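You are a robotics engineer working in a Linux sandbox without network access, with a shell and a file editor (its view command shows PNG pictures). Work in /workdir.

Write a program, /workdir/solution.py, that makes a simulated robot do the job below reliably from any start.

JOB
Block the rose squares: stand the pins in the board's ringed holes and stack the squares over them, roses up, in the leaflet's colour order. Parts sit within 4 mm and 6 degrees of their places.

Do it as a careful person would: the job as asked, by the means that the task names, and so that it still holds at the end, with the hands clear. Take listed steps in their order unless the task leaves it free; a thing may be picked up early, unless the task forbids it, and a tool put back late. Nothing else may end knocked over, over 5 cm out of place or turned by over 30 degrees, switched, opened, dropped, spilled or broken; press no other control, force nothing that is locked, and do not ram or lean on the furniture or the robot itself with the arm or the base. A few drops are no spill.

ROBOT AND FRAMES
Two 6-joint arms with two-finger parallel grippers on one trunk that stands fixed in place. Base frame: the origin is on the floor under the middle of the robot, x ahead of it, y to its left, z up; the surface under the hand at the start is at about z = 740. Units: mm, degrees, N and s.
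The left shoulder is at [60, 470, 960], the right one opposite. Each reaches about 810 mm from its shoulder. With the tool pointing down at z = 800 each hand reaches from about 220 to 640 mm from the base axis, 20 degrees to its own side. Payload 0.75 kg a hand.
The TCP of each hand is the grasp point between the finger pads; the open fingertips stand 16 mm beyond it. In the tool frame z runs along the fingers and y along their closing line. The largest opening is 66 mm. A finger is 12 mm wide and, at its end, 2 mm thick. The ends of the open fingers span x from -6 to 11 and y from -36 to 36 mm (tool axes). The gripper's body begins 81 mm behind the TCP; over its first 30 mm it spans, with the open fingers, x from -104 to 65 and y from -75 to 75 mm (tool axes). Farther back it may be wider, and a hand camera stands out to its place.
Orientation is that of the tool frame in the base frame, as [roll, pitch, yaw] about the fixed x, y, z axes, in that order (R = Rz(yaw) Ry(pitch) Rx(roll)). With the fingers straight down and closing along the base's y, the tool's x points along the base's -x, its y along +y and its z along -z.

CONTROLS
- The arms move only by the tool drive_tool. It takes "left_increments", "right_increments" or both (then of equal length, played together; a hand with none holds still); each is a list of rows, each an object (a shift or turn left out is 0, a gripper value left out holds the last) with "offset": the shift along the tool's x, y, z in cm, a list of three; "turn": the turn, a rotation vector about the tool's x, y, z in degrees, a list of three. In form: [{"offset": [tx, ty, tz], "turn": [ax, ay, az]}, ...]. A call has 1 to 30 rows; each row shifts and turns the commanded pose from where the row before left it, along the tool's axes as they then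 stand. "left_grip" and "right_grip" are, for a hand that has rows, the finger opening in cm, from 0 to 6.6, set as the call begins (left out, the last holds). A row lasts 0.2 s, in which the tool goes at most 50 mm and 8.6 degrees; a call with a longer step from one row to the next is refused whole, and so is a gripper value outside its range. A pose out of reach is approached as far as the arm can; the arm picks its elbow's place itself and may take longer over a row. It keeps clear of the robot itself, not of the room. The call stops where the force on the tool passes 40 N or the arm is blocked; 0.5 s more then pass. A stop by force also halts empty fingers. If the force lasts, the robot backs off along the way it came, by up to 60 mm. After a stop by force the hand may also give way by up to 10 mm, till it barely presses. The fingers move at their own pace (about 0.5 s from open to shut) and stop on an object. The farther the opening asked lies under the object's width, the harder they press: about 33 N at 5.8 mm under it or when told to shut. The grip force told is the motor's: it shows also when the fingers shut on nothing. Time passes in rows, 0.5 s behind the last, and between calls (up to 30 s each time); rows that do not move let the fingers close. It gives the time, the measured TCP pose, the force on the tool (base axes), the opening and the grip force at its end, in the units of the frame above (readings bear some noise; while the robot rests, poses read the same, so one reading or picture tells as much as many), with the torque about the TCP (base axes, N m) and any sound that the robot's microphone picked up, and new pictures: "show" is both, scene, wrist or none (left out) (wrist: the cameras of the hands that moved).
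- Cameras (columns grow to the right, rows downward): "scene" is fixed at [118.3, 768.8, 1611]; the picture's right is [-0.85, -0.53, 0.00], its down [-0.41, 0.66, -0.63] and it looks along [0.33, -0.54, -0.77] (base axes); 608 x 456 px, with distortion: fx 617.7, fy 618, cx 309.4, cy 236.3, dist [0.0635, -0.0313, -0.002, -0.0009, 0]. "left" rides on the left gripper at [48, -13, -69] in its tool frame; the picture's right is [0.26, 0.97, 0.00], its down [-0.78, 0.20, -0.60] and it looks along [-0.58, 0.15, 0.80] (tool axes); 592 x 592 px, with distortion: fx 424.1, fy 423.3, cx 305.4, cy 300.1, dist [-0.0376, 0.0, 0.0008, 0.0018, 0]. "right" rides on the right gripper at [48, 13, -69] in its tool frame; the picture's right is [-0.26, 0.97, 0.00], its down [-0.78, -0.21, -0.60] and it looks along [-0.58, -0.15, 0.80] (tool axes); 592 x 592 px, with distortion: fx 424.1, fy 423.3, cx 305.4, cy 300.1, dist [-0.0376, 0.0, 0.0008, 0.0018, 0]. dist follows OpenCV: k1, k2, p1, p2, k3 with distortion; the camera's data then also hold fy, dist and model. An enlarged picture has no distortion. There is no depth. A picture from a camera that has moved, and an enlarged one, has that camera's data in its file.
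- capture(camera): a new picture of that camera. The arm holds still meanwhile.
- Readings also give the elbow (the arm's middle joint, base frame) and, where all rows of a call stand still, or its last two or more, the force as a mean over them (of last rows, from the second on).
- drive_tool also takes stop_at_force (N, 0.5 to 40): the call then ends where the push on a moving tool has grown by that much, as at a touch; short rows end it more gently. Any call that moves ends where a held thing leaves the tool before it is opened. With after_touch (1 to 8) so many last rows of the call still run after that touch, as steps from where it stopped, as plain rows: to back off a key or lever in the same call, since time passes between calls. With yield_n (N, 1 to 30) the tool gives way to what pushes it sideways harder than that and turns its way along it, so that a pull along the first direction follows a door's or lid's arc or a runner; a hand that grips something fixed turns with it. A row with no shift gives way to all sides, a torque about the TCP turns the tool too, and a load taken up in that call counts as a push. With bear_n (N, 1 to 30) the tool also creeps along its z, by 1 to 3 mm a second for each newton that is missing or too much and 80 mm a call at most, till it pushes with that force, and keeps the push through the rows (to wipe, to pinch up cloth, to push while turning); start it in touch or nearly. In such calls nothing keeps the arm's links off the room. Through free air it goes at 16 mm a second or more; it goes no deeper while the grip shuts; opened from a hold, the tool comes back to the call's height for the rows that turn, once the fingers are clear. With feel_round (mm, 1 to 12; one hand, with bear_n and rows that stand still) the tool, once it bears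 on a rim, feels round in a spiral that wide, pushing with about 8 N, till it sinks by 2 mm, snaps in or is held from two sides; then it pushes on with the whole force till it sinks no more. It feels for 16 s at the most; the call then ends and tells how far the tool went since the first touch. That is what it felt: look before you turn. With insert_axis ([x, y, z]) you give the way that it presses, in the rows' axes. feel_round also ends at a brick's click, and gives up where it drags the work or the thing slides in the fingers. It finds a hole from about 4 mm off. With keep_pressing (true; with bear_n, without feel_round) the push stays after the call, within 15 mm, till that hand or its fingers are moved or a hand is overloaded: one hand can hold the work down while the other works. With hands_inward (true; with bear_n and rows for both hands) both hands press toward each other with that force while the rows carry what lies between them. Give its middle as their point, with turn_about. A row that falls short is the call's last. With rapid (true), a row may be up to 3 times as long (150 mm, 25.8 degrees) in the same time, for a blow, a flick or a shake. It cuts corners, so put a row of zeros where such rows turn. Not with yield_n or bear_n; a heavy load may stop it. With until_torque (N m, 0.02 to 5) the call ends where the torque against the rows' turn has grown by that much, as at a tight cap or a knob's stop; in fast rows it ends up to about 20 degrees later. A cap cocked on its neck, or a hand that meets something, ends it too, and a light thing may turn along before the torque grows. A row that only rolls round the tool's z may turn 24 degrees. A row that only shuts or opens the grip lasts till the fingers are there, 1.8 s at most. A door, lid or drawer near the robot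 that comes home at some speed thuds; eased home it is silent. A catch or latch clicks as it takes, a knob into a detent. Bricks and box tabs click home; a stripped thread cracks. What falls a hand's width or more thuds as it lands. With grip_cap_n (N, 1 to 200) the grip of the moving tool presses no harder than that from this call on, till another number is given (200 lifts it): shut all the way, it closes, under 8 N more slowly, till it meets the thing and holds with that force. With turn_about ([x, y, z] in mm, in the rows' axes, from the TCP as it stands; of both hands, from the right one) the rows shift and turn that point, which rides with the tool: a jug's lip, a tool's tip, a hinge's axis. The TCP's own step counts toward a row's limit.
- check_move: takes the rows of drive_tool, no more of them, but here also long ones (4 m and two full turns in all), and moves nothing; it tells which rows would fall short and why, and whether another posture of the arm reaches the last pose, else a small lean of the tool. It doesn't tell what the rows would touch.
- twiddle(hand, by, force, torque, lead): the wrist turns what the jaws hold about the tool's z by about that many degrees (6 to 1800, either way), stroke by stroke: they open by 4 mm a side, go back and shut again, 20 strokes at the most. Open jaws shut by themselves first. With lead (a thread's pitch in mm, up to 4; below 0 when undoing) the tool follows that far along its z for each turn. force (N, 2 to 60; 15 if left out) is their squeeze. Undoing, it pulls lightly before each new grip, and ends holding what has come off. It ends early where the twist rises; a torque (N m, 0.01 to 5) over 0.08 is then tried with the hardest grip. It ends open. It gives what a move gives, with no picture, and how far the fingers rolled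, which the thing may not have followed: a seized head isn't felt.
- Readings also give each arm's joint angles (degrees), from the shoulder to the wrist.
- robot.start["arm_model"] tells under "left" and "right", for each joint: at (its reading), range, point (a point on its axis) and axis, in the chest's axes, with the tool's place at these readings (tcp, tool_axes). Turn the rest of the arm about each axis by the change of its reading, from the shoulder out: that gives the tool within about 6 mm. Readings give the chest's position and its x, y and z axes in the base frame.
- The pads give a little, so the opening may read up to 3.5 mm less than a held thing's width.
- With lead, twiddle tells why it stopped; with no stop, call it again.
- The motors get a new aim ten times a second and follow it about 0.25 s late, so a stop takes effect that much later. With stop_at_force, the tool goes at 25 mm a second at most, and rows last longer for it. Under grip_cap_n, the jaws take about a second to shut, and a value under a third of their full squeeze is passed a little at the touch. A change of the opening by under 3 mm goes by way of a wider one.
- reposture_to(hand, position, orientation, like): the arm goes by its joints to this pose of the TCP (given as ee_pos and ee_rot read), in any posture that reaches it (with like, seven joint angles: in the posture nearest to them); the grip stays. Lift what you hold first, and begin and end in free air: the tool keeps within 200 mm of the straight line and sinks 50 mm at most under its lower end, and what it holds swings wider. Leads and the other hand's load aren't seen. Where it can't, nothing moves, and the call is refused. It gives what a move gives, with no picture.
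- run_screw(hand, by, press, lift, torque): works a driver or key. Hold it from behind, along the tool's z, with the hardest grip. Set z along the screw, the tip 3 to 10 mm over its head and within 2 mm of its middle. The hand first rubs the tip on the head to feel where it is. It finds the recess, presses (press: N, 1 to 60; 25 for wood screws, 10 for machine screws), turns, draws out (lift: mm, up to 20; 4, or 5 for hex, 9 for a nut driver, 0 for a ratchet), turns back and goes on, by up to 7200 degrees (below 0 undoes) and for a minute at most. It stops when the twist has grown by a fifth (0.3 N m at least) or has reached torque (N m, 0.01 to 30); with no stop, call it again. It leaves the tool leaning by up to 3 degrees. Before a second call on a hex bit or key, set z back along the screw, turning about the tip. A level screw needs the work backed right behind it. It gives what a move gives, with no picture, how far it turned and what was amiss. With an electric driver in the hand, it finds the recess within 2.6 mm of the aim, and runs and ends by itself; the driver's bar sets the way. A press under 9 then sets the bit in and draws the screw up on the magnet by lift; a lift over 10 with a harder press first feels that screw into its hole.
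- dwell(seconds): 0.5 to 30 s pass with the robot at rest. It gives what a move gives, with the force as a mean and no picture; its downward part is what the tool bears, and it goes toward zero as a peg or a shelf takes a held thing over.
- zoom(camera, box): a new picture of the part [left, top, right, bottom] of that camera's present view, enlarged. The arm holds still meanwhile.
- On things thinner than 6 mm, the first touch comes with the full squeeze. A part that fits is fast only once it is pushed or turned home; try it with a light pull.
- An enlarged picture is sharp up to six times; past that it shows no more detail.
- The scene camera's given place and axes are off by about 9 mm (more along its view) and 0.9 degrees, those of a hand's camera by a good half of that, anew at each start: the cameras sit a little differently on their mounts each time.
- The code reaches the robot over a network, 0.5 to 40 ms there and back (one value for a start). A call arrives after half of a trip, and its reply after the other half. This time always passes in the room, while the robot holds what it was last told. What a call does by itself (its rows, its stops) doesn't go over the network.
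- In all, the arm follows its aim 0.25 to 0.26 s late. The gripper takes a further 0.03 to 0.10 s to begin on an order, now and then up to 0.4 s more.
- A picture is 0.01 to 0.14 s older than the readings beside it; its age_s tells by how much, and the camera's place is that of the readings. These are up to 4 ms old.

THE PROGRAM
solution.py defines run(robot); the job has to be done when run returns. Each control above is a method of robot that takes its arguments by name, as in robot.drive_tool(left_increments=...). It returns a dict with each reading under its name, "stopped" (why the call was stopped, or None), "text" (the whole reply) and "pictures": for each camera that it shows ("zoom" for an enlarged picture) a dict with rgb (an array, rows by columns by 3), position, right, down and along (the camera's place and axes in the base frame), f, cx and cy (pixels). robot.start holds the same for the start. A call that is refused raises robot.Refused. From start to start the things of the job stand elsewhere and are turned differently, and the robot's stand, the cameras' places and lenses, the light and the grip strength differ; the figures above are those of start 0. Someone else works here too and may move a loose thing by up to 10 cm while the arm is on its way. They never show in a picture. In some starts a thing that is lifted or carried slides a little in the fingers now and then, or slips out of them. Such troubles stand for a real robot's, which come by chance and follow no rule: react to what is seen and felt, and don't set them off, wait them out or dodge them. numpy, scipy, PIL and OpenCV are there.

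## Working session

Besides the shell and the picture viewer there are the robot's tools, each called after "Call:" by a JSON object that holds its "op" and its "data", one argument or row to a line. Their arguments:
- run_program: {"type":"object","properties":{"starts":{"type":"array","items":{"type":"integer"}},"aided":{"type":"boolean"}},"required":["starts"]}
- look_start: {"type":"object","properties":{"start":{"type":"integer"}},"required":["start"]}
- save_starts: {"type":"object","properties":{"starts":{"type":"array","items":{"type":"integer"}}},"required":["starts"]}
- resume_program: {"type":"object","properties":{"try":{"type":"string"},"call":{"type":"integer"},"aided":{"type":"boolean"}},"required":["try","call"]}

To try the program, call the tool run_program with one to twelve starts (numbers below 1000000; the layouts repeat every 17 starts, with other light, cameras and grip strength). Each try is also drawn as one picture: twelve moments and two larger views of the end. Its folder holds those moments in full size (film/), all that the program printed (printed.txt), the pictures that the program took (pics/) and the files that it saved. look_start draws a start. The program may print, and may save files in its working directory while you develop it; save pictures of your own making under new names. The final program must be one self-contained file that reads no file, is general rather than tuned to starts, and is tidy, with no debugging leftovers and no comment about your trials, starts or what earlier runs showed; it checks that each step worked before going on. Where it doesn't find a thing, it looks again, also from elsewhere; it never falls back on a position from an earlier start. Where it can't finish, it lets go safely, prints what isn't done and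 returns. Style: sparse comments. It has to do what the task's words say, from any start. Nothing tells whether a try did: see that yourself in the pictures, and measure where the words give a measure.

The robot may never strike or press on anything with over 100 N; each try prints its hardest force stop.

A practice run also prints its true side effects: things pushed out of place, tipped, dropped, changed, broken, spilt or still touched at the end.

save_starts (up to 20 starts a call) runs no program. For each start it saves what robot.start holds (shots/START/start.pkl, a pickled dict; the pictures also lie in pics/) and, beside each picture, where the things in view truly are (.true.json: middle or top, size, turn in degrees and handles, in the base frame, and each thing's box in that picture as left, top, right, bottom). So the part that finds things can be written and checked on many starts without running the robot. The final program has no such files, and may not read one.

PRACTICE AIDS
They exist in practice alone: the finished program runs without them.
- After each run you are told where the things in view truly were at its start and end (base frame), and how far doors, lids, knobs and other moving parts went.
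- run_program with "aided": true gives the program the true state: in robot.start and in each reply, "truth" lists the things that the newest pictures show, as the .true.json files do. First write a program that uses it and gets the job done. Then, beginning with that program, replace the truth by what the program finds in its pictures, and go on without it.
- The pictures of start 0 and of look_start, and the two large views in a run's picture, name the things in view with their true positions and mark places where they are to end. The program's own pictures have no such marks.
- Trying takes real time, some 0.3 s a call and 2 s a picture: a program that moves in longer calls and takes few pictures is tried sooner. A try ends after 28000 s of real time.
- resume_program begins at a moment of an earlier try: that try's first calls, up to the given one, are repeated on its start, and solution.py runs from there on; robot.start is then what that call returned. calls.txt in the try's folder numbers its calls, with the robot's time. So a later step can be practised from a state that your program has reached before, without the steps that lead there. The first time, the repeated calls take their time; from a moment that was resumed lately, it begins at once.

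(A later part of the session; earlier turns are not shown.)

```bash
cd /workdir; cat src/h_pins.py
```

```text
# ---------------------------------------------------------------- the pins

PIN_PAD, LOW_PAD = np.array([2.5, 0, 8.0]), np.array([-2.0, 0, 13.5])
PIN_OPENING, LOW_OPENING = 20.0, 14.0
GIVE = 1.4
UNFIT = 30.0
SWERVES = (0, -10, 10, -20, 20, -30, 30, -45, 45)
TRIES = np.array([[0, 0, 0], [0, 0, 0], [1, 0, 0], [-1, 0, 0], [0, 1, 0], [0, -1, 0]])


class PinSetter:
    """Stands the pins with the left hand. The held pin runs from pad to tip, both in the tool's frame."""

    def __init__(self, bench):
        self.bench, self.arm, self.shell = bench, bench.left, hand_shell("left", PIN_OPENING)
        self.pad = self.tip = self.slot = self.heading = None
        self.dropped, self.mishaps = [], 0

    @property
    def tilt(self):
        return bearing((self.tip - self.pad)[[2, 0]])

    @property
    def tip_shows(self):
        return self.arm.row_of(self.tip) > 14

    def hold(self, pad, tilt, length):
        self.pad, self.tip = pad, pad + length * turn([0, tilt, 0])[:, 2]

    def length_in_view(self, tilt):
        """How far a pin may stand out of the fingers for the camera to see its tip."""
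        lengths = np.arange(73, 25, -1)
        return lengths[np.argmax(self.arm.row_of(PIN_PAD + np.outer(lengths, turn([0, tilt, 0])[:, 2])) > 35)]

    def best_hand(self, point, tilt, pins):
        """The easiest pose of the hand at a point among upright pins: its cost, and the pose."""
        best = (np.inf, None)
        for swerve in SWERVES:
            T = hand_at(point, self.arm.radial(point) + swerve, tilt, PIN_PAD)
            strain = max(self.arm.strain(T), self.arm.strain(shifted(T, 85 * UP)))
            if strain < best[0]:
                gap = clearance(carry(T, self.shell), pins, [self.bench.board, self.bench.holder])
                best = cheapest([best, (strain + max(0, 9 - gap, 17 - 3 * gap), T)])
        return best

    def hand_over(self, hole, tilt, length):
        point = carry(self.bench.board.pose, hole) + (length - HOLE_DEPTH) * UP
        return self.best_hand(point, tilt, self.bench.pin_tops())

    def plan(self, hole):
        """Choose a pin, the hand's tilt, how far above the pin's foot to hold it, and the hand's pose."""
        tops, options = self.bench.pin_tops(), [(np.inf,)]
        nearest = sorted(range(len(self.bench.stocked)), key=lambda i: norm(tops[i] - self.arm.shoulder))[:3]
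        for blind, tilt in itertools.product((False, True), range(20, 62, 4)):
            length = min(73, 43 / np.sin(np.radians(tilt))) if blind else self.length_in_view(tilt)
            cost = self.hand_over(hole, tilt, length)[0] + tilt / 12 + 8 * blind
            for rank, i in enumerate(nearest if cost < cheapest(options)[0] else []):
                more, T = self.best_hand(tops[i] - (PIN_LENGTH - length) * UP, tilt, tops[:i] + tops[i + 1:])
                options.append((cost + more + rank, i, tilt, length, T))
        if cheapest(options)[0] == np.inf:
            raise Trouble("a pin or its hole is out of reach")
        return cheapest(options)[1:]

    def pick(self, hole):
        arm, bench = self.arm, self.bench
        bench.find(bench.holder, arm)
        i, tilt, length, T = self.plan(hole)
        block, self.slot = bench.holder, bench.stocked[i]
        foot = carry(block.pose, self.slot - HOLE_DEPTH * UP)
        top, above = foot + PIN_LENGTH * UP, (PIN_LENGTH - length) * UP
        arm.move(shifted(T, above + 45 * UP), step=40)
        arm.settle(shifted(T, above + 22 * UP), 2.0, grip=PIN_OPENING)
        found = find_pin([arm.look()], top, foot + HOLE_DEPTH * UP, (9, 9))
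        if found is None:
            arm.unreached.append(T)
            raise Trouble("a pin was not seen in its block")
        # A pin drawn askew jams and lifts the block: take it as it leans, and stand it upright first.
        lean = np.degrees(np.cross(UP, found - top) @ T[:3, 1] / PIN_LENGTH)
        leaning = pivoted(T, foot, lean * T[:3, 1])
        arm.move(shifted(T, found - top + above + 6 * UP), step=12)
        arm.settle(leaning, 1.5, PIN_PAD, step=8)
        arm.grip(0)
        if arm.width < 2:
            raise Trouble("the fingers missed a pin")
        length = carry(arm.tool, PIN_PAD)[2] - foot[2] - GIVE
        upright = arm.tool @ inverse(leaning) @ T
        arm.move(upright, step=3, free=False)
        arm.move(shifted(upright, 28 * UP), step=5, free=False)
        view = arm.look()
        stayed, lifted = (block.match(view, shifted(block.pose, z * UP)) for z in (0, 24))
        if lifted > max(stayed, 0.3):
            arm.move(upright, step=5, free=False)
            raise Trouble("a pin jammed in its block")
        bench.stocked.pop(i)
        self.hold(PIN_PAD, tilt, length)
        arm.rise(75)

    def check_hold(self):
        if self.arm.width < 2:
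            raise Trouble("a pin slipped out of the fingers")

    def over(self, hole, height, aside=0):
        """The hand's pose with the held pin upright and its tip at a height over a hole."""
        return hand_at(carry(self.bench.board.pose, hole + aside) + height * UP, self.heading, self.tilt, self.tip)

    def measure(self, hole):
        """Find the hole and the pin's tip, the tip against two backgrounds."""
        arm, bench, views, tilt = self.arm, self.bench, [], self.tilt
        for height in (48, 32):
            arm.settle(self.over(hole, height), 2.5, self.tip, loose=True)
            self.check_hold()
            views.append(arm.look())
            bench.follow_board(views[-1])
        if not self.tip_shows:
            return
        views[0].pose, length = views[1].pose, norm(self.tip - self.pad)
        for swung in (0, -16, 16, -32, 32):
            tip = self.pad + length * turn([0, tilt + swung, 0])[:, 2]
            found = find_pin(views, carry(arm.tool, tip), carry(arm.tool, self.pad), (3, 12))
            if found is not None:
                # The pictures leave the tip's depth open: a small miss is shared between length and lean.
                ray, miss = unit(found - views[1].eye), carry(arm.tool, self.tip) - found
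                self.tip = carry(inverse(arm.tool), found + (norm(miss) < 4.5) * (miss @ ray) * ray)
                break
        if found is None or abs(self.tilt - tilt) > 12:
            raise Trouble("a pin has turned in the fingers")

    def insert(self, hole):
        arm, bench = self.arm, self.bench
        self.check_hold()
        _, hand = self.hand_over(hole, self.tilt, norm(self.tip - self.pad))
        if hand is None:
            raise Trouble("a hole is out of reach")
        self.heading = heading_of(hand)
        if self.mishaps or self.pad is LOW_PAD:
            arm.travel(arm.posture(shifted(hand, 140 * UP)))
        arm.move(self.over(hole, STANDING + 15), step=35, about=self.tip, loose=True)
        for aside in 1.3 * TRIES:
            self.measure(hole)
            arm.settle(self.over(hole, 5), 1.5, self.tip, loose=True)
            view = arm.look()
            bench.follow_board(view)
            if self.tip_shows and not rings_seen(view, bench.board.pose, hole[None]):
                raise Trouble("the ringed hole is not where it was")
            arm.settle(self.over(hole, 4, aside), 1.0, self.tip, loose=True)
            self.check_hold()
            for goal in (7, 13, 18):
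                arm.move(self.over(hole, -goal, aside * (goal < 10)), 3, self.tip, loose=True, free=False)
                depth = (carry(bench.board.pose, hole) - carry(arm.tool, self.tip))[2]
                if depth < goal - 4.5:
                    break
            if depth > 11:
                arm.grip(PIN_OPENING)
                arm.move(self.over(hole, 16), 12, self.tip, loose=True)
                if not self.stands(bench.board, hole, arm.look()):
                    raise Trouble("a pin does not stand in its hole")
                return
            # The tip has met the board, which tells how far the pin stands out.
            self.hold(self.pad, self.tilt, norm(self.tip - self.pad) - depth)
            arm.move(self.over(hole, 12), 6, self.tip, loose=True)
        raise Trouble("a pin did not go into its hole")

    def stands(self, block, hole, view=None):
        """Whether a pin stands in a hole, by this picture or else by two from other sides."""
        mouth = carry(block.pose, hole)
        others = self.bench.views_of(mouth + 25 * UP, [(190, 25), (190, -25)], self.arm)
        return any(find_pin([view], mouth + STANDING * UP, mouth, (6, 6)) is not None
                   for view in itertools.chain([view] if view else [], others))

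    def seek(self, hole, near):
        """Search for a dropped pin, by pictures from three sides: its middle and its axis, or None."""
        bench = self.bench
        mouths = carry(bench.board.pose, hole), carry(bench.holder.pose, self.slot)
        for point in [near, (mouths[0] + mouths[1]) / 2, *mouths, *(near + 130 * circle(6))]:
            for _ in range(3):
                point = np.r_[point[:2], TABLE + 15]
                views = list(bench.views_of(point, [(260, 45), (260, 0, 25), (260, -45)], self.arm))
                for view, top in itertools.product(views, bench.pin_tops()):
                    view.cover(top + np.vstack([3 * circle(6), 3 * circle(6) - STANDING * UP]))
                found = list(loose_pins(views, point, [bench.board, bench.holder]))
                found += [rooted_pin(views, mouth) for mouth in mouths if len(views) > 2]
                found = [(score, pin) for score, pin in found if pin[0, 0] < bench.back() - 15
                         and not any(square.has_band(*pin) for square in bench.squares)]
                score, pin = max(found, key=lambda option: option[0], default=(0, None))
                if score < 0.35:
                    break
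                if norm((pin[0] - point)[:2]) < 40:
                    if score > 0.4 and len(views) > 2 or score > 0.55 and len(views) > 1:
                        return pin
                    break
                point = pin[0]
        return None

    def gathering(self, pin, hole):
        """The best way to take a loose pin, fit to stand it if may be: cost, tilt, length and the hand's pose."""
        options, shell = [(np.inf,)], hand_shell("left", LOW_OPENING)
        grasps = [(tilt, self.length_in_view(tilt) - less) for tilt, less in ((40, 2), (52, 2), (58, 2), (58, 12))]
        for tilt, length in grasps + [(75, 42), (75, 20), (90, 42), (90, 14), (110, 42), (125, 42)]:
            cost = tilt / 12 + (min(self.hand_over(hole, tilt, length)[0], UNFIT) if tilt < 60 else UNFIT)
            for axis, swerve, skew in itertools.product((pin[1], -pin[1]), (0, 180), (0, -12, 12)):
                heading = bearing(axis) + swerve
                lean = tilt + bearing([-axis[2], axis @ turn([0, 0, heading])[:, 0]])
                T = hand_at(pin[0] + (PIN_LENGTH / 2 - length) * axis, heading + skew, lean, LOW_PAD)
                strain = max(self.arm.strain(T), self.arm.strain(shifted(T, 110 * UP)))
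                if strain < np.inf and -45 < lean < 65:
                    points = carry(T, shell[shell[:, 2] < 5])
                    gap = min(self.bench.gap(points, self.bench.squares), points[:, 2].min() - TABLE)
                    if gap > 0:
                        options.append((cost + strain + abs(skew) / 4 + 2 * max(0, 5 - gap), tilt, length, T))
        return cheapest(options)

    def gather(self, hole):
        """Take up a dropped pin, unless it has fallen into a hole or is better left till the block is empty."""
        arm, bench = self.arm, self.bench
        pin = self.seek(hole, self.dropped[-1])
        if pin is None and bench.stocked:
            return
        if pin is None:
            raise Trouble("a dropped pin was not found")
        self.dropped[-1] = pin[0]
        for block, mouth, filled in (bench.board, hole, bench.standing), (bench.holder, self.slot, bench.stocked):
            if abs(pin[1, 2]) > 0.98 and self.stands(block, mouth):
                filled.append(mouth)
                self.dropped.pop()
                return
        cost, *way = self.gathering(pin, hole)
        if cost > UNFIT and bench.stocked and bench.gap(pin[:1]) < 20 and bench.board.distance(pin[0]) > 25:
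            return
        if not way:
            raise Trouble("there is no way to take up a dropped pin")
        tilt, length, T = way
        arm.travel(arm.posture(shifted(T, 110 * UP)))
        arm.settle(shifted(T, 70 * UP), 2.0, grip=LOW_OPENING)
        arm.settle(shifted(T, 7 * UP), 1.5, LOW_PAD, step=10)
        arm.move(shifted(T, -2 * UP), 2, LOW_PAD, free=False)
        arm.grip(0)
        if arm.width < 2:
            arm.unreached.append(T)
            raise Trouble("the fingers missed a pin")
        self.dropped.pop()
        self.hold(LOW_PAD, tilt, length)
        arm.move(shifted(T, 20 * UP), 4, LOW_PAD, free=False)
        self.check_hold()
        found = find_pin([arm.look()], *carry(arm.tool, [self.tip, self.pad]), (3, 12))
        if found is not None and abs(pin[1, 2]) < 0.3:
            self.hold(LOW_PAD, tilt, norm(found - carry(arm.tool, LOW_PAD)))
        arm.rise(150)
        if self.hand_over(hole, tilt, length)[0] > UNFIT or tilt > 60:
            self.let_go()
            raise Trouble("a pin could not be taken so as to stand it")

    def let_go(self):
        """Lay a held pin on a free place, as level as the hand can, where it is easy to take again."""
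        arm, bench, options = self.arm, self.bench, [(np.inf, None)]
        if self.tip is None or not arm.loaded:
            return
        points, middle = np.vstack([self.shell, self.tip]), self.tip - PIN_LENGTH / 2 * unit(self.tip - self.pad)
        places = {tuple(place[:3, 3]) for _, place, _ in bench.places(arm, make_place((30, 30), arm.tool), True)}
        places = sorted((np.array(at) for at in places if at[0] > 290), key=lambda at: norm(at - arm.shoulder))
        for place, swerve, limit in itertools.product(places[:160:4], SWERVES[:5], (-38, -10)):
            heading = arm.radial(place) + swerve
            T, again = (hand_at(place, heading, lean, middle) for lean in (max(self.tilt - 90, limit), -38))
            T = shifted(T, (TABLE + 2 - carry(T, points)[:, 2].min()) * UP)
            cost = min(arm.strain(again), UNFIT) + max(arm.strain(T), arm.strain(shifted(T, 130 * UP))) + limit / 5
            if cost < cheapest(options)[0]:
                gap = min(bench.gap(carry(hand, points), bench.squares) for hand in (T, again))
                options.append((cost + (20 - gap) / 2 if gap > 3 else np.inf, T))
        T = cheapest(options)[1]
        if T is not None:
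            arm.withdraw()
            arm.swing(arm.posture(shifted(T, 130 * UP)))
            arm.move(T, step=12)
            arm.grip(PIN_OPENING)

    def stand(self, hole):
        bench, count = self.bench, len(self.bench.standing)
        if self.tip is None and self.dropped:
            self.gather(hole)
        if len(bench.standing) == count:
            if self.tip is None:
                self.pick(hole)
            self.insert(hole)
            bench.standing.append(hole)
        self.tip, self.mishaps = None, 0

    def recover(self):
        arm = self.arm
        if self.tip is None and arm.shut:
            arm.grip(PIN_OPENING)
        arm.withdraw()
        self.mishaps += self.tip is not None
        if self.mishaps > 1:
            self.let_go()
        if self.tip is not None and not arm.loaded:
            self.dropped.append(arm.tool[:3, 3])
            self.tip, self.mishaps = None, 0
        self.bench.find_board()
```

```bash
cd /workdir; cat src/f_arm.py src/j_run.py
```

```text
# ---------------------------------------------------------------- the arms

LINKS = np.array([[0, 0, 0], [60, 0, 300], [0, 0, 200], [0, 0, 99.7], [0, 0, 104.7], [0, 0, 95.0]])
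SIX = [0, 1, 3, 4, 5, 6]
TCP = np.zeros(3)
OPEN = 66.0
CRUISE = PIN_TOP + 65
TIP_CORNERS = np.array([[8.6, -OPEN / 2, 16], [8.6, OPEN / 2, 16]])
# Degrees by which a joint's command leads it: per millimetre of the hand's lever, and against its friction.
SAG = np.array([0, 0.00273, 0.00135, 0.0025, 0.0025, 0])
DRAG, DRAG_BY_LEVER = np.array([0.14, 0.485, 0.32, 0.1, 0.15, 0.12]), np.array([0, 0.0014, 0, 0, 0, 0])


class Arm:
    """One arm. Poses are true ones: the readings corrected by the calibrated joint offsets."""

    def __init__(self, robot, side):
        self.robot, self.side, self.lens = robot, side, View(robot.start["pictures"][side])
        self.white = white_of(self.lens.rgb)
        model = robot.start["arm_model"][side]
        self.shoulder = np.add(robot.start["chest position"], model["point"][1])
        spin = [0, 0, np.sign(model["axis"][0][2])]
        self.axes = np.array([spin, [0, 1, 0], [0, 1, 0], spin, [0, 1, 0], spin])
        self.limits = np.array(model["range"])[SIX] + [[6, -6], [6, -1.5], [6, -6], [6, -6], [6, -6], [6, -6]]
        self.offsets, self.shift, self.trim = np.zeros(6), np.zeros(3), np.zeros((2, 6))
        self.take(robot.start)
        self.mount = self.told_mount = inverse(self.tool) @ self.lens.pose
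        self.command, self.unreached, self.shut = None, [], False

    def chain(self, q):
        R, p, axes, points = np.eye(3), self.shoulder, [], []
        for axis, link, angle in zip(self.axes, LINKS, q):
            axes.append(R @ axis)
            points.append(p)
            R = R @ turn(axis * angle)
            p = p + R @ link
        return pose(R, p), np.array(axes), np.array(points)

    def forward(self, q):
        return self.chain(q)[0]

    def wrist(self, T):
        return T[:3, 3] - LINKS[4:, 2].sum() * T[:3, 2] - self.shoulder

    def posture(self, T):
        """Joint angles for a pose, with the elbow up and the forearm rolled least; None if out of reach."""
        upper, fore = norm(LINKS[1]), LINKS[2, 2] + LINKS[3, 2]
        wrist = self.wrist(T)
        span, sign = norm(wrist), self.axes[0, 2]
        if not 170 < span < upper + fore - 7:
            return None
        crook = np.degrees(np.arctan2(LINKS[1, 0], LINKS[1, 2]))
        rise = np.degrees(np.arccos((upper ** 2 + span ** 2 - fore ** 2) / (2 * upper * span)))
        bend = 180 - np.degrees(np.arccos((upper ** 2 + fore ** 2 - span ** 2) / (2 * upper * fore)))
        slope = lean_of(wrist) - rise
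        frame = turn([0, 0, bearing(wrist)]) @ turn([0, slope + bend, 0])
        z = frame.T @ T[:3, 2]
        roll = wrap(bearing(z), 180) if norm(z[:2]) > 1e-6 else 0.0
        frame = frame @ turn([0, 0, roll])
        z = frame.T @ T[:3, 2]
        pitch = bearing([z[2], z[0]])
        twist = bearing((frame @ turn([0, pitch, 0])).T @ T[:3, 0])
        q = np.array([sign * bearing(wrist), slope - crook, bend + crook, sign * roll, pitch, sign * twist])
        return q if np.all((q - self.offsets > self.limits[:, 0]) & (q - self.offsets < self.limits[:, 1])) else None

    def strain(self, T, flex=1):
        """How awkward a pose is: near full stretch, with the forearm rolled far, or the wrist not bent one way."""
        q = self.posture(T)
        if q is None:
            return np.inf
        roll, pitch = abs(q[3]), flex * (q[4] - self.offsets[4])
        if pitch < 10 and roll > 3:
            return np.inf
        stretch = max(0, (norm(self.wrist(T)) - 570) / 6, q[1] - self.offsets[1] - self.limits[1, 1] + 4)
        return stretch + roll / 15 + max(0, 15 - pitch) / 5 + abs(q[5]) / 60 + 20 * self.missed(T)

    def missed(self, T):
        return sum(norm(T[:3, 3] - U[:3, 3]) < 30 and norm(turn_of(inverse(U) @ T)) < 12 for U in self.unreached)

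    def radial(self, point):
        return bearing(point - self.shoulder)

    def solve(self, T, q, about=TCP, loose=False):
        """Joint angles near q that bring a point of the tool, and its axes, to those of T.

        If loose, the turn about the vertical gives way where it would cost a roll of the forearm.
        """
        q, goal, roll = np.array(q, float), carry(T, about), q[3]
        weights = np.array([3, 3, 0.2 if loose else 3])
        for _ in range(30):
            F, axes, points = self.chain(q)
            point = carry(F, about)
            J = np.vstack([np.radians(np.cross(axes, point - points).T), (weights * axes).T, 0.15 * np.eye(6)[3]])
            error = np.r_[goal - point, weights * turn_of(T[:3, :3] @ F[:3, :3].T), 0.15 * (roll - q[3])]
            step = np.linalg.solve(J.T @ J + 0.02 * np.eye(6), J.T @ error)
            q += step / max(1, abs(step).max() / 12)
            if abs(step).max() < 0.003:
                break
        return q

    def take(self, reply):
        R = Rotation.from_euler("xyz", reply[self.side + "_ee_rot"], degrees=True).as_matrix()
        angles = np.array(reply[self.side + "_joint angles"])[SIX]
        self.q_read = self.solve(pose(R, reply[self.side + "_ee_pos"] + self.shift), angles)
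        self.width, self.stopped, self.at_rest = reply[self.side + "_gripper_width"], reply["stopped"], False

    @property
    def q(self):
        return self.q_read + self.offsets

    @property
    def tool(self):
        return self.forward(self.q)

    @property
    def loaded(self):
        return self.shut and self.width > 0.6

    def look(self):
        """A picture taken at rest."""
        if not self.at_rest:
            self.take(self.robot.dwell(seconds=0.5))
            self.at_rest = True
        view = View(self.robot.capture(camera=self.side)["pictures"][self.side], self.white)
        view.pose, view.q_read = self.tool @ self.mount, self.q_read
        finger = FINGER_SHELL[FINGER_SHELL[:, 2] > -62] + [0, self.width / 2, 0]
        for side in (-1, 1):
            view.cover(carry(self.tool, finger * [1, side, 1]))
        return view

    def aim(self, q, way=0):
        """The command that holds a posture, or brings the joints to it moving the given way."""
        T, axes, points = self.chain(q)
        lever = -np.einsum("ij,ij->i", np.cross(carry(T, [0, 0, -110]) - points, UP), axes)
        return q - self.offsets - SAG * lever + self.trim[0] + way * (DRAG + DRAG_BY_LEVER * abs(lever) + self.trim[1])

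    def swing(self, q, halvings=2):
        """Go by the joints, through free air and without dipping. This also makes the commanded pose known."""
        if q is None:
            raise Trouble(f"a place is out of the {self.side} arm's reach")
        middle = self.forward((self.q + q) / 2)
        dip = min(self.tool[2, 3], self.forward(q)[2, 3]) - middle[2, 3]
        if dip > 15 and halvings:
            for goal in (self.solve(shifted(middle, dip * UP), (self.q + q) / 2), q):
                self.swing(goal, halvings - 1)
            return
        aim = self.aim(q, np.sign(q - self.q) * (abs(q - self.q) > 0.3))
        T = shifted(self.forward(aim), -self.shift)
        angles = Rotation.from_matrix(T[:3, :3]).as_euler("xyz", degrees=True)
        try:
            self.take(self.robot.reposture_to(hand=self.side, position=T[:3, 3].tolist(), orientation=angles.tolist(),
                                              like=np.insert(aim, 2, 0).tolist()))
            self.command = self.aim(self.q) if self.stopped else aim
        except self.robot.Refused:
            if self.loaded:
                self.drive([self.aim(each) for each in np.linspace(self.q, q, int(abs(q - self.q).max() / 4) + 2)])
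            if norm((self.tool - self.forward(q))[:3, 3]) > 25 or not self.loaded:
                self.unreached.append(self.forward(q))
                raise Trouble(f"the {self.side} arm found no way") from None

    def drive(self, aims, grip=None, **options):
        """Play a list of commanded joint angles; tells whether they ran to the end."""
        rows, T = [], self.forward(self.command)
        for aim in aims:
            begin, end = T, self.forward(aim)
            step = inverse(begin) @ end
            parts = int(max(norm(step[:3, 3]) / 48, norm(turn_of(step)) / 8.2)) + 1
            for i in range(parts):
                step = inverse(T) @ blend(begin, end, (i + 1) / parts)
                rows.append({"offset": (step[:3, 3] / 10).tolist(), "turn": turn_of(step).tolist()})
                T = T @ step
        if grip is not None:
            options[self.side + "_grip"], self.shut = grip / 10, grip == 0
        for i in range(0, len(rows), 30):
            self.take(self.robot.drive_tool(**{self.side + "_increments": rows[i:i + 30]}, **options))
            if self.stopped:
                self.command = self.aim(self.q)
                return False
        self.command = aims[-1]
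        return True

    def move(self, T, step=25.0, about=TCP, loose=False, free=True, **options):
        """Go in a straight line, leading each joint by its friction; in free air, learn the leads."""
        q = last = outset = self.q
        begin, end = self.tool, self.forward(self.solve(T, q, about, loose))
        count = int(max(norm(end[:3, 3] - begin[:3, 3]) / step, norm(turn_of(inverse(begin) @ end)) / 6)) + 1
        aims, way = [], np.zeros(6)
        for i in range(count):
            q = self.solve(blend(begin, end, (i + 1) / count), q, about)
            moving = abs(q - last) > 0.03
            way, last = np.where(moving, np.sign(q - last), way), np.where(moving, q, last)
            aims += [self.aim(outset, way)] * (i == 0) + [self.aim(q, way)]
        done = self.drive(aims + [aims[-1], self.aim(q)], **options)
        if done and free:
            error = np.clip(self.q - q, -0.5, 0.5) * (abs(self.q - outset) > 0.1) * abs(way)
            self.trim = np.clip(self.trim - 0.1 * np.array([error, error * way]), [[-1.5], [-0.3]], [[1.5], [1]])
        return done

    def settle(self, T, within, about=TCP, **how):
        """Move to a pose and correct the miss."""
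        miss = 0
        for slack in (0, 0, 0, 0, 0.3, 0.6, 1, 2, 3, 4):
            self.move(T, about=about, **how)
            error = carry(self.tool, about) - carry(T, about)
            twist = 0 if how.get("loose") else norm(turn_of(inverse(T) @ self.tool))
            last, miss = miss, max(norm(error[:2]), abs(error[2]) / 1.5, twist)
            if miss < within + slack:
                return
            if min(last, miss) > 7:
                break
        self.unreached.append(T)
        raise Trouble(f"the {self.side} hand did not get to its place")

    def rise(self, by, **how):
        return self.move(shifted(self.tool, by * UP), loose=True, **how)

    def withdraw(self):
        if self.tool[2, 3] < CRUISE - 25:
            self.rise(CRUISE - self.tool[2, 3])

    def travel(self, q):
        """Go to a posture over the tops of the pins."""
        self.withdraw()
        self.swing(q)

    def grip(self, opening, **options):
        self.drive([self.aim(self.q)] * 4, grip=opening, **options)

    def row_of(self, points):
        """The picture's row for points in the tool's frame."""
        return self.lens.project(carry(inverse(self.mount), points))[..., 1]

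    def vantage(self, target, distance, swerve, tilt=0):
        """A posture from which the camera sees a point, a little above the fingers in its picture."""
        sight = self.mount @ [0, -0.26 * distance, 0.966 * distance, 1]
        for lean in range(int(tilt), 65, 3):
            R = hand_axes(self.radial(target) + swerve, lean)
            T = pose(R, target - R @ sight[:3])
            T[2, 3] = max(T[2, 3], PIN_TOP + 45)
            row = self.row_of(carry(inverse(T), target))
            if self.posture(T) is not None and norm(self.wrist(T)) < 585 and row > 100 and not self.missed(T):
                return self.posture(T)
        return None

    def align(self, seen, known):
        """Move this arm's frame so that a thing seen at one pose lies at the other."""
        angle = wrap(yaw_of(known) - yaw_of(seen))
        shift = known[:3, 3] - self.shoulder - turn([0, 0, angle]) @ (seen[:3, 3] - self.shoulder)
        self.offsets[0] += angle * self.axes[0, 2]
        self.shoulder, self.shift = self.shoulder + shift, self.shift + shift

    def forget(self):
        self.offsets, self.mount = np.zeros(6), self.told_mount

    def calibrate(self, sightings, board, tips=None):
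        """Fit the joint offsets, the camera's mount and the board's pose to its holes and to the fingertips."""
        spread = np.r_[0.3, 1, 1, 3, 3, 3, 6, 6, 6, 0.6, 0.6, 0.6, 50, 50, 2, 10]
        board = flat_pose(*board[:2, 3], TABLE, yaw_of(board))

        def unpack(x):
            return x[:6], self.told_mount @ nudge(x[6:12]), shifted(board, x[12:15]) @ flat_pose(0, 0, 0, x[15])

        def misses(T, points, pixels):
            local, lens = carry(T, points), self.lens
            return ((lens.project(local) - pixels) * local[:, 2:] / lens.K[0, 0]).ravel()

        def misfit(x):
            offsets, mount, place = unpack(x)
            parts = [0.3 * x / spread]
            for view, points, pixels in sightings:
                T = inverse(self.forward(view.q_read + offsets) @ mount) @ place
                parts.append(misses(T, points, pixels) * 3 / len(points) ** 0.5)
            if tips is not None:
                parts.append(1.5 * misses(inverse(mount), TIP_CORNERS, tips))
            return np.concatenate(parts)

        fit = least_squares(misfit, np.zeros(16), x_scale=spread, max_nfev=30)
        self.offsets, self.mount, board = unpack(fit.x)
        return board, norm(fit.fun[16:]) / 3 / len(sightings) ** 0.5


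# ---------------------------------------------------------------- the job

# A fit that breaks down on a poor picture is met like any other trouble.
SETBACKS = (Trouble, ValueError, cv2.error)


def persist(step, recover, tries=7):
    for attempt in range(tries):
        try:
            if attempt:
                recover()
            return step()
        except SETBACKS as reason:
            if attempt == tries - 1:
                raise
            print(f"Trying again, as {reason}.")


def run(robot):
    bench = Bench(robot)
    setter, stacker = PinSetter(bench), Stacker(bench)
    try:
        persist(bench.prepare, bench.clear_hands, 4)
        for holes in RINGS.values():
            for hole in sorted(holes, key=lambda hole: -norm(carry(bench.board.pose, hole) - bench.left.shoulder)):
                persist(lambda: setter.stand(hole), setter.recover)
        for square in bench.squares:
            persist(lambda: stacker.stack(square), stacker.recover)
        print("Done: the pins stand in the ringed holes and the squares are stacked over them.")
    except (*SETBACKS, robot.Refused) as reason:
        pins = len(RINGED) - len(bench.standing)
        squares = ", ".join(square.name for square in bench.squares if square not in bench.stacked)
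        print(f"Not done, as {reason}. Pins still to stand: {pins}. Still to stack: {squares}.")
    for step in (setter.let_go, stacker.let_go, bench.clear_hands):
        with contextlib.suppress(*SETBACKS, robot.Refused):
            step()
```

```bash
cd /workdir; cat src/g_job.py; cat dev/x_common.py dev/x10.py dev/x14.py dev/x15.py
```

```text
# ---------------------------------------------------------------- the workplace

ON_TABLE, ANYHOW = (10, 10, 2, 0.5, 0.5, 10), (10, 10, 15, 12, 12, 10)
# A stand is the camera's distance, and the hand's swerve and tilt.
STANDS = {"left": [(330, 0, 0), (260, -40, 0), (260, 40, 0), (220, 0, 30), (200, 0, 5), (220, 35, 20), (220, -35, 20)],
          "right": [(380, 0, 0), (330, -30, 0), (330, 30, 0), (300, 0, 35), (420, 0, 20)]}
LOOKOUTS = np.array([[400, 220], [620, 150], [400, 480], [620, 480], [400, -10], [400, -220], [620, -170]], float)


class Bench:
    """The arms and what is known of the things on the table, in the left arm's frame."""

    def __init__(self, robot):
        self.left, self.right = Arm(robot, "left"), Arm(robot, "right")
        scene = robot.start["pictures"]["scene"]
        self.scene = View(scene, white_of(scene["rgb"]))
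        self.board, self.holder, self.squares = make_board(), make_holder(), leaflet_order()
        self.stocked, self.standing, self.stacked = list(SLOTS), [], []

    def pin_tops(self):
        return [carry(block.pose, hole + STANDING * UP)
                for block, holes in ((self.holder, self.stocked), (self.board, self.standing)) for hole in holes]

    def neighbours(self, thing):
        return [square for square in self.squares if square is not thing and square not in self.stacked]

    def park(self, arm):
        point = arm.shoulder + [260, 0, 70]
        q = arm.posture(hand_at(point, arm.radial(point), 0, TCP))
        if abs(q - arm.q).max() > 6 or arm.command is None:
            arm.travel(q)

    def clear_hands(self):
        for arm in (self.right, self.left):
            self.park(arm)

    def make_way(self, arm):
        self.park(self.right if arm is self.left else self.left)

    def view_from(self, arm, q):
        self.make_way(arm)
        arm.travel(q)
        if arm.width < OPEN - 5:
            arm.grip(OPEN)
        return arm.look()

    def views_of(self, point, stands, arm=None):
        """Pictures of a point from some distances and sides, by this arm if it gets there."""
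        arms = sorted((each for each in (self.left, self.right) if not each.loaded),
                      key=lambda each: (each is not arm, norm(point - each.shoulder) - 120 * (each is self.left)))
        for stand in stands:
            for each in arms:
                q = each.vantage(point, *stand)
                if q is not None:
                    view = self.view_from(each, q)
                    view.field = point, (0.8 * stand[0], 0.8 * stand[0])
                    yield view
                    break

    def sweep(self, near, stands=((430, 0), (340, 25), (340, -25))):
        """Pictures of the whole table, beginning near a point."""
        for stand, (x, y) in itertools.product(stands, sorted(LOOKOUTS, key=lambda at: norm(at - near[:2]))):
            yield from self.views_of(np.array([x, y, TABLE]), [stand], self.left if y > 0 else self.right)

    def calibrate(self, arm, board):
        sightings, views = [], []
        for stand in STANDS[arm.side]:
            q = arm.vantage(carry(board, DECK * UP), *stand)
            if q is None:
                continue
            views.append(self.view_from(arm, q))
            found = find_bare_board(views[-1], self.board, board)
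            if found:
                sightings.append((views[-1], *found[1:]))
                board, _ = arm.calibrate(sightings, found[0])
        if len(sightings) >= 3:
            board, error = arm.calibrate(sightings, board, fingertips(views))
            if error < 1.5:
                return board
        arm.forget()
        raise Trouble("the board did not show clearly")

    def prepare(self):
        """Calibrate both arms on the board and find everything else."""
        self.clear_hands()
        self.scene.field = (500, 100), (300, 500)
        for view in itertools.chain([self.scene] * (self.board.pose is None), self.sweep(LOOKOUTS[1])):
            score, self.board.pose = self.board.spot(view, *view.field)
            if score > 0.45:
                break
        board = self.board.pose = self.calibrate(self.left, self.board.pose)
        seen = self.calibrate(self.right, board)
        self.find_board()
        if norm((self.board.pose - board)[:2, 3]) > 6:
            raise Trouble("the board was moved")
        self.right.align(seen, board)
        missing = [self.holder] + self.squares
        for view in self.sweep(LOOKOUTS[5]):
            missing = [thing for thing in missing if not self.notice(view, thing)]
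            if not missing:
                break
        else:
            raise Trouble(f"the {missing[0].name} was not found")
        prints = [carry(thing.pose, corners(*thing.half)) for thing in [self.board, self.holder] + self.squares]
        self.ground = cv2.convexHull(np.vstack(prints)[:, :2].astype(np.float32))

    def notice(self, view, thing, astray=False):
        """Note a thing's pose if a picture shows it flat on the table or, if astray, lying anyhow."""
        T = None
        if astray:
            T = thing.fit(view, itertools.chain([thing.pose], thing.glimpses(view)), ANYHOW, (10, 6, 3, 2), 0.55)
        if T is None or is_flat(T) or T[2, 3] < TABLE - 12:
            score, guess = thing.spot(view, *view.field)
            T = thing.fit(view, [guess], ON_TABLE, (8, 4, 2), 0.55) if score > 0.2 else None
            T = None if T is None else levelled(T)
        face = 0 if T is None else thing.face(view, T)
        if not face:
            return False
        turned = 0 if thing.pose is None else yaw_of(thing.pose) - yaw_of(T)
        thing.pose, thing.upset = T @ flat_pose(0, 0, 0, thing.period * round(turned / thing.period)), face < 0
        if astray and not thing.lies_well() and thing.height() < 8:
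            ray = T[:3, 3] - view.eye
            thing.pose = shifted(thing.pose, -thing.height() * ray / ray[2])
        return True

    def find(self, thing, arm=None):
        """Look closely where a thing was; failing that, search the table. Gives the picture that shows it."""
        astray, size = thing in self.squares, 330 if thing is self.board else 210
        clues = (view for view in self.sweep(thing.pose[:3, 3]) if self.notice(view, thing, astray))
        for _ in itertools.chain([None], clues):
            for stand in (size, 0), (size + 70, 30), (size + 70, -30), (size, 0):
                point = carry(thing.pose, thing.thickness * UP)
                for view in self.views_of(point, [stand], arm):
                    if self.notice(view, thing, astray) and norm((thing.pose[:3, 3] - point)[:2]) < 60:
                        return view
        raise Trouble(f"the {thing.name} was not found")

    def back(self):
        """The x beyond which the leaflet may lean."""
        return carry(self.board.pose, corners(*self.board.half))[:, 0].max() + 15

    def gap(self, points, others=()):
        """The room between points and the pins and blocks; given other things, also those and the leaflet."""
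        return min(clearance(points, self.pin_tops(), [self.board, self.holder, *others]),
                   (self.back() + 0.3 * (points[:, 2] - TABLE) - points[:, 0]).min() if others else np.inf)

    def places(self, arm, thing, free, reserved=None):
        """Places on the table for a thing, near the left arm if may be, with the squares that lie in the way."""
        others, found = self.neighbours(thing), []
        grid = np.mgrid[200:self.board.pose[0, 3] + 60:10, -400:600:10].reshape(2, -1).T
        grid = grid[[cv2.pointPolygonTest(self.ground, point.tolist(), True) > thing.half[0] - 8 for point in grid]]
        own, left = (norm(grid - each.shoulder[:2], 1) for each in (arm, self.left))
        effort = (np.maximum(own - 600, 0) / 10 + np.maximum(left - 580, 0) / 8 + np.maximum(400 - left, 0) / 12
                  + norm(grid - thing.pose[:2, 3], 1) / 150 + 20 * (grid[:, 0] > self.board.pose[0, 3]))
        blocks = [block for block in (self.board, self.holder, reserved) if block]
        for yaw in range(0, 90, 15):
            gap = np.min([block.gaps(thing.half, grid, yaw) for block in blocks], 0)
            gaps = np.array([other.gaps(thing.half, grid, yaw) for other in others]).reshape(len(others), len(grid))
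            blocked = gaps < 9
            gap = np.minimum(gap, np.where(blocked, 20, gaps).min(0, initial=20))
            cost = effort + (20 - gap) / 3 + 12 * blocked.sum(0)
            fit = (gap > 9) & (own > 280) & (own < 720) & (blocked.sum(0) == 0 if free else left < 700)
            found += [(cost[i], flat_pose(*grid[i], TABLE, yaw), list(itertools.compress(others, blocked[:, i])))
                      for i in np.nonzero(fit)[0]]
        return sorted(found, key=lambda option: option[0])

    def find_board(self):
        self.follow_board(self.find(self.board))

    def follow_board(self, view):
        found = trim_board(view, self.board.pose)
        if found is not None:
            self.board.pose = found
        return found is not None


import pickle
np.set_printoptions(precision=2,suppress=True,linewidth=200)
LOG=[];TRUTH={}
def keep(tag,view,**kw):
    d=dict(view.__dict__);d['rgb']=cv2.imencode('.png',np.clip(view.rgb,0,255).astype(np.uint8))[1];d['open']=cv2.imencode('.png',view.open.astype(np.uint8))[1]
    LOG.append(dict(d,tag=tag,**kw));return view
def save(): pickle.dump(LOG,open('log.pkl','wb'))
def truth(reply,name): return [t for t in reply.get('truth',[]) if name in t['name']]
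def tell(t): return '%s %s yaw %s tilt %s z %s'%(t['name'][:9],[int(x) for x in t['centre']],t['yaw'],t['tilt'],t['foot_top_z'])
class Spy:
    def __init__(s,r): s.r=r;s.start=r.start;s.Refused=r.Refused;s.truth=[];s.last=None;s.n=0;s.time=0
    def __getattr__(s,k):
        def f(**kw):
            try: o=getattr(s.r,k)(**kw)
            except s.Refused as e: print('REFUSED',k,str(e)[:200],np.round(kw.get('like',[])),getattr(B[0],kw.get('hand','left')).q.round());raise
            s.last=o;s.n+=1
            if o.get('truth'): s.truth=o['truth']
            s.time=o.get('time_s',s.__dict__.get('time'))
            if o.get('stopped'): print('STOPPED',k,o['stopped'][:40],len(LOG),s.n,end=' ')
            return o
        return f
def near(robot,name,p,r=60): return [tell(t) for t in robot.truth if name in t['name'] and norm(np.array(t['centre'][:2])-p[:2])<r]
_look=Arm.look
def look(self,*a,**k): return keep(TAG[0],_look(self,*a,**k),tool=self.tool,width=self.width,side=self.side,truth=SPY[0].truth,mount=self.mount,tip=getattr(P[0],'tip',None),board=B[0].board.pose,holder=B[0].holder.pose,time=SPY[0].time,call=SPY[0].n)
Arm.look=look;TAG=['cal'];SPY=[0];P=[0];B=[0]
_move=Arm.move
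MOVES=[]
def move(self,T,step=25.0,about=TCP,**k):
    q0=self.q;w0=self.width;r=_move(self,T,step,about,**k);e=carry(self.tool,about)-carry(T,about)
    MOVES.append(dict(q0=q0,q=self.q,T=T,about=about,e=e,cmd=self.command+self.offsets,trim=self.trim.copy(),k=k,F=SPY[0].last[self.side+'_ft_force'],w=(w0,self.width),log=len(LOG),side=self.side));return r
Arm.move=move
_fit=Slab.fit;_ref=Slab.refine;SUP=[]
def refine(self,*a):
    r=_ref(self,*a);SUP.append(round(float(r[0]),2));return r
def fit(self,view,guess,*a,**k):
    guess=list(guess);SUP.clear();T=_fit(self,view,guess,*a,**k)
    if LOG: LOG[-1].setdefault('fits',[]).append((self.name,guess[0],T,list(SUP)))
    return T
Slab.fit=fit;Slab.refine=refine
COUNT=[0]
def counted(cls,name):
    f=getattr(cls,name)
    def g(self,*a,**k): COUNT[0]+=1;return f(self,*a,**k)
    setattr(cls,name,g)
counted(PinSetter,'measure')
_ch=Stacker.check_hold
def check_hold(self):
    h=self.held;_ch(self);d=inverse(h)@self.held
    if norm(d[:3,3])>3.5 or norm(turn_of(d))>3: print('(slid',len(LOG)-1,d[:3,3].round().astype(int),turn_of(d).round().astype(int),end=') ')
Stacker.check_hold=check_hold
_ld=Stacker.lay_down
def lay_down(self,goal): print('>'+self.load[0].side[0],self.load[1].name.split()[0],end=' ');_ld(self,goal)
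Stacker.lay_down=lay_down
_no=Bench.notice
def notice(self,view,thing,*a):
    o=thing.pose;r=_no(self,view,thing,*a)
    if r and o is not None and norm((o-thing.pose)[:2,3])>14: print('(moved',thing.name,len(LOG)-1,(thing.pose-o)[:2,3].round().astype(int),end=') ')
    return r
Bench.notice=notice
class Lost(Exception): pass
def attempt(step,recover,n=4):
    for i in range(n):
        try: return step() or True
        except Trouble as t: print('[T',t,len(LOG),round(SPY[0].time),end='] ');recover()
    raise Lost()
def persist(step,recover,tries=7):
    for attempt in range(tries):
        try:
            if attempt: recover()
            return step()
        except Trouble as t:
            reason=t;print('[T',t,len(LOG),round(SPY[0].time),end='] ')
    raise reason
def hook(cls,name,before=None,after=None):
    f=getattr(cls,name)
    def g(self,*a,**k):
        if before: before(self,*a)
        r=f(self,*a,**k)
        if after: after(self,*a)
        return r
    setattr(cls,name,g)
hook(Bench,'__init__',after=lambda s,*a:B.__setitem__(0,s))
hook(PinSetter,'__init__',after=lambda s,*a:P.__setitem__(0,s))
def _b(s,h): TAG[0]='pin';COUNT[0]=0
hook(PinSetter,'stand',_b,lambda s,h:print(COUNT[0],end=' '))
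hook(Stacker,'stack',lambda s,q:TAG.__setitem__(0,q.name.split()[0]),lambda s,q:print(TAG[0][:2],end='; '))
_run=run
def run(robot):
    robot=SPY[0]=Spy(robot)
    try: _run(robot)
    except Lost:
        TAG[0]='after';print('LOST',len(LOG))
        for v in B[0].sweep(LOOKOUTS[0],[(340,0)]): pass
    finally: print(len(LOG),round(SPY[0].time));save();pickle.dump(MOVES,open('moves.pkl','wb'))
def _no_stack(self,q): raise Lost()
Stacker.stack=_no_stack
Bench_sweep=Bench.sweep
def _sw(self,near,stands=((430,0),(340,25),(340,-25))):
    return [] if TAG[0]=='after' else Bench_sweep(self,near,stands)
Bench.sweep=_sw
RES=[]
def _run(robot):
    bench=Bench(robot);s=PinSetter(bench);arm=bench.left
    persist(bench.prepare,bench.clear_hands,4)
    hole=sorted(RINGS['small'],key=lambda h:-norm(carry(bench.board.pose,h)-arm.shoulder))[0]
    bench.stocked=sorted(bench.stocked,key=lambda h:norm(carry(bench.holder.pose,h)-arm.shoulder))
    TAG[0]='pin';s.pick(hole)
    _,hand=s.hand_over(hole,s.tilt,norm(s.tip-s.pad));s.heading=heading_of(hand)
    arm.move(s.over(hole,STANDING+15),step=35,about=s.tip,loose=True)
    out=bench.board.pose[:3,:3].T@turn([0,0,arm.radial(carry(bench.board.pose,hole))])[:,0]
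    for r in [-2,0,-3,-1,1,-4]*4:
        try:
            s.measure(hole)
            arm.settle(s.over(hole,5),1.5,s.tip,loose=True);bench.follow_board(arm.look())
            P=[t for t in robot.truth if t['name']=='blocking pin' and t['centre'][2]>800]
            dl=carry(arm.tool,s.tip)[2]-(bench.board.pose[2,3]-740)-((P[0]['centre'][2]+sum(P[0]['foot_top_z']))/3-42.5) if P else 0
            arm.settle(s.over(hole,4,r*out),1.0,s.tip,loose=True);D=[]
            pre=(carry(inverse(bench.board.pose),carry(arm.tool,s.tip))-hole)@out
            for goal in (7,13):
                arm.move(s.over(hole,-goal,r*out*(goal<10)),3,s.tip,loose=True,free=False)
                depth=(carry(bench.board.pose,hole)-carry(arm.tool,s.tip))[2];D.append(round(depth,1))
                if depth<goal-4.5: break
            print('%d:%.1f t%d dl%.1f L%s %s'%(r,pre,s.tilt,dl,P and P[0]['tilt'],'/'.join(map(str,D))),end='; ')
            if depth<2.5: s.hold(s.pad,s.tilt,norm(s.tip-s.pad)-depth)
            arm.move(s.over(hole,12),6,s.tip,loose=True)
        except Trouble as t: print('T',t);break
```

```bash
cd /workdir; cat dev/p5.py; cat dev/reach.py; ls shots | tr '\n' ' '; cat src/e_hand.py
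```

```text
from p4 import *
for s in eval(sys.argv[1]):
    b=sim(s)
    if len(sys.argv)>2:
        e=log(sys.argv[2])[-9];b.board.pose=e['board'];b.holder.pose=e['holder'];print(e['board'][:3,3],e['holder'][:3,3])
    p=PinSetter(b);o=['%2d'%s];t0=time.time()
    for k in RINGS:
        for hole in sorted(RINGS[k],key=lambda h:-norm(carry(b.board.pose,h)-b.left.shoulder)):
            d=norm((carry(b.board.pose,hole)-b.left.shoulder)[:2])
            try:
                i,tilt,length,T=p.plan(hole);c,H=p.hand_over(hole,tilt,length);b.stocked.pop(i)
                o.append('%d t%d c%.0f p%.0f w%.0f|'%(d,tilt,c,b.left.posture(H)[4],norm(b.left.wrist(H))))
            except Trouble as e: o.append('%d FAIL|'%d)
            b.standing.append(hole)
    print(' '.join(o),'%.0fs'%(time.time()-t0),flush=True)
import pickle, numpy as np, json
def things(s):
    t={}
    for c in ('scene','left','right'):
        for th in json.load(open(f'shots/{s}/pics/000_{c}.true.json'))['things']:
            t[(th['name'],tuple(th['centre']))]=th
    return list(t.values())
if __name__=='__main__':
  for s in range(17):
    d=pickle.load(open(f'shots/{s}/start.pkl','rb'))
    L=np.array(d['arm_model']['left']['point'][1][:2]);R=np.array(d['arm_model']['right']['point'][1][:2])
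    T=things(s)
    b=[t for t in T if 'board' in t['name']][0]
    a=np.radians(b['yaw']);M=np.array([[np.cos(a),-np.sin(a)],[np.sin(a),np.cos(a)]])
    f=lambda p:'%d/%d'%(np.linalg.norm(p[:2]-L),np.linalg.norm(p[:2]-R))
    g=lambda x,y:np.array(b['centre'][:2])+M@[x,y]
    print(s,L,R,'red',[f(g(x,y)) for x in(-110,-30) for y in(-40,40)],'blue',[f(g(x,y)) for x in(30,90) for y in(-40,20)])
    P=np.array([t['centre'] for t in T if 'pin' in t['name']])
    dl=np.linalg.norm(P[:,:2]-L,axis=1);dr=np.linalg.norm(P[:,:2]-R,axis=1)
    print('    stacks',f(g(-70,0)),f(g(60,-10)),'pins L %d-%d R %d-%d'%(dl.min(),dl.max(),dr.min(),dr.max()),'sq',[t['name'][0]+f(np.array(t['centre'])) for t in T if 'square' in t['name']])
0 1 10 11 12 13 14 15 16 2 3 4 5 6 7 8 9 # ---------------------------------------------------------------- the hand's shape

# Sections of a finger: z, its span in x, and its span in y beyond half the opening.
FINGER = np.array([[-76, -21, 19, 0, 27], [-60, -21, 19, 7, 27], [-50, -30, 26, 7, 26], [-38, -26, 18, 5.7, 24],
                   [0, -9, 11, 1.7, 9], [16, -3.5, 8.6, 0, 2]])
BODY = np.array([[[-22, -75, -95], [19, 75, -73]], [[-36, -75, -115], [30, 75, -90]],
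                 [[43, -23, -94], [64, -7, -72]], [[19, -23, -92], [43, -7, -82]],
                 [[-110, -25, -138], [-36, 25, -92]]], float)


def shell(low, high, spacing):
    """Points on the faces of a box; a flat box gives its outline."""
    low, high = np.asarray(low, float), np.asarray(high, float)
    axes = [np.linspace(a, b, int(np.ceil((b - a) / spacing)) + 1) for a, b in zip(low, high)]
    points = np.stack(np.meshgrid(*axes), -1).reshape(-1, 3)
    return points[(((points == low) | (points == high)) & (high > low)).any(1)]


def finger_shell():
    rings = []
    for z in np.arange(16, -77, -4):
        x0, x1, y0, y1 = (np.interp(z, FINGER[:, 0], column) for column in FINGER.T[1:])
        rings.append(shell([x0, y0, z], [x1, y1, z], 5))
    return np.vstack(rings)


FINGER_SHELL = finger_shell()
BODY_SHELL = np.vstack([shell(*box, 7) for box in BODY])


def hand_shell(side, opening):
    finger = FINGER_SHELL + [0, opening / 2, 0]
    return np.vstack([finger, finger * [1, -1, 1], BODY_SHELL * [1, 1 if side == "left" else -1, 1]])


def clearance(points, pins, slabs):
    """The least gap from points to upright pins, given by their tops, and to things lying on the table."""
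    points, gap = points[points[:, 2] < PIN_TOP + 20], 20.0
    if not len(points):
        return gap
    for top in pins:
        away = points - top
        away[:, 2] = np.maximum(away[:, 2], 0)
        gap = min(gap, np.sqrt(np.einsum("ij,ij->i", away, away).min()) - PIN_RADIUS)
    for slab in slabs:
        local = carry(inverse(slab.pose), points)
        gap = min(gap, np.maximum((abs(local[:, :2]) - slab.half).max(1), local[:, 2] - slab.thickness).min())
    return gap


def headroom(points, pins, margin):
    """How far points may sink before they come within a margin of upright pins."""
    room = np.inf
    for top in pins:
        near = np.square(points[:, :2] - top[:2]).sum(1) < (PIN_RADIUS + margin) ** 2
        room = min(room, points[near, 2].min(initial=np.inf) - top[2] - margin)
    return room


def fingertips(views):
    """Pixels of the open fingers' inner corners, from pictures with differing backgrounds."""
    value = cv2.GaussianBlur(np.median([view.rgb.max(2) for view in views], 0), (0, 0), 0.8)
    dark = value < 0.45 * np.median(value[:150]) + 0.55 * np.percentile(value, 12)
    _, labels, stats, middles = cv2.connectedComponentsWithStats(dark.astype(np.uint8))
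    pixels = []
    for side in (-1, 1):
        label = 1 + np.argmax(stats[1:, 4] * (side * (middles[1:, 0] - value.shape[1] / 2) > 0))
        y, x = np.nonzero(labels == label)
        outermost = np.argsort(side * x + y)[:3]
        pixels.append([x[outermost].mean() - 0.7 * side, y[outermost].mean() - 0.7])
    return np.array(pixels)
```

```bash
cd /workdir; ls runs | tail -5; ls runs/038* | head -30; ls runs/038*/* | head -20
```

```text
039_start57
039_start66
040_start40
040_start57
040_start66
runs/038_start57:
calls.txt
film
film.png
pics
printed.txt
solution.py

runs/038_start58:
calls.txt
film
film.png
pics
printed.txt
solution.py

runs/038_start59:
calls.txt
film
film.png
pics
printed.txt
solution.py

runs/038_start60:
calls.txt
film
film.png
pics
printed.txt
runs/038_start57/calls.txt
runs/038_start57/film.png
runs/038_start57/printed.txt
runs/038_start57/solution.py
runs/038_start58/calls.txt
runs/038_start58/film.png
runs/038_start58/printed.txt
runs/038_start58/solution.py
runs/038_start59/calls.txt
runs/038_start59/film.png
runs/038_start59/printed.txt
runs/038_start59/solution.py
runs/038_start60/calls.txt
runs/038_start60/film.png
runs/038_start60/printed.txt
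runs/038_start60/solution.py
runs/038_start61/calls.txt
runs/038_start61/film.png
runs/038_start61/printed.txt
runs/038_start61/solution.py
```

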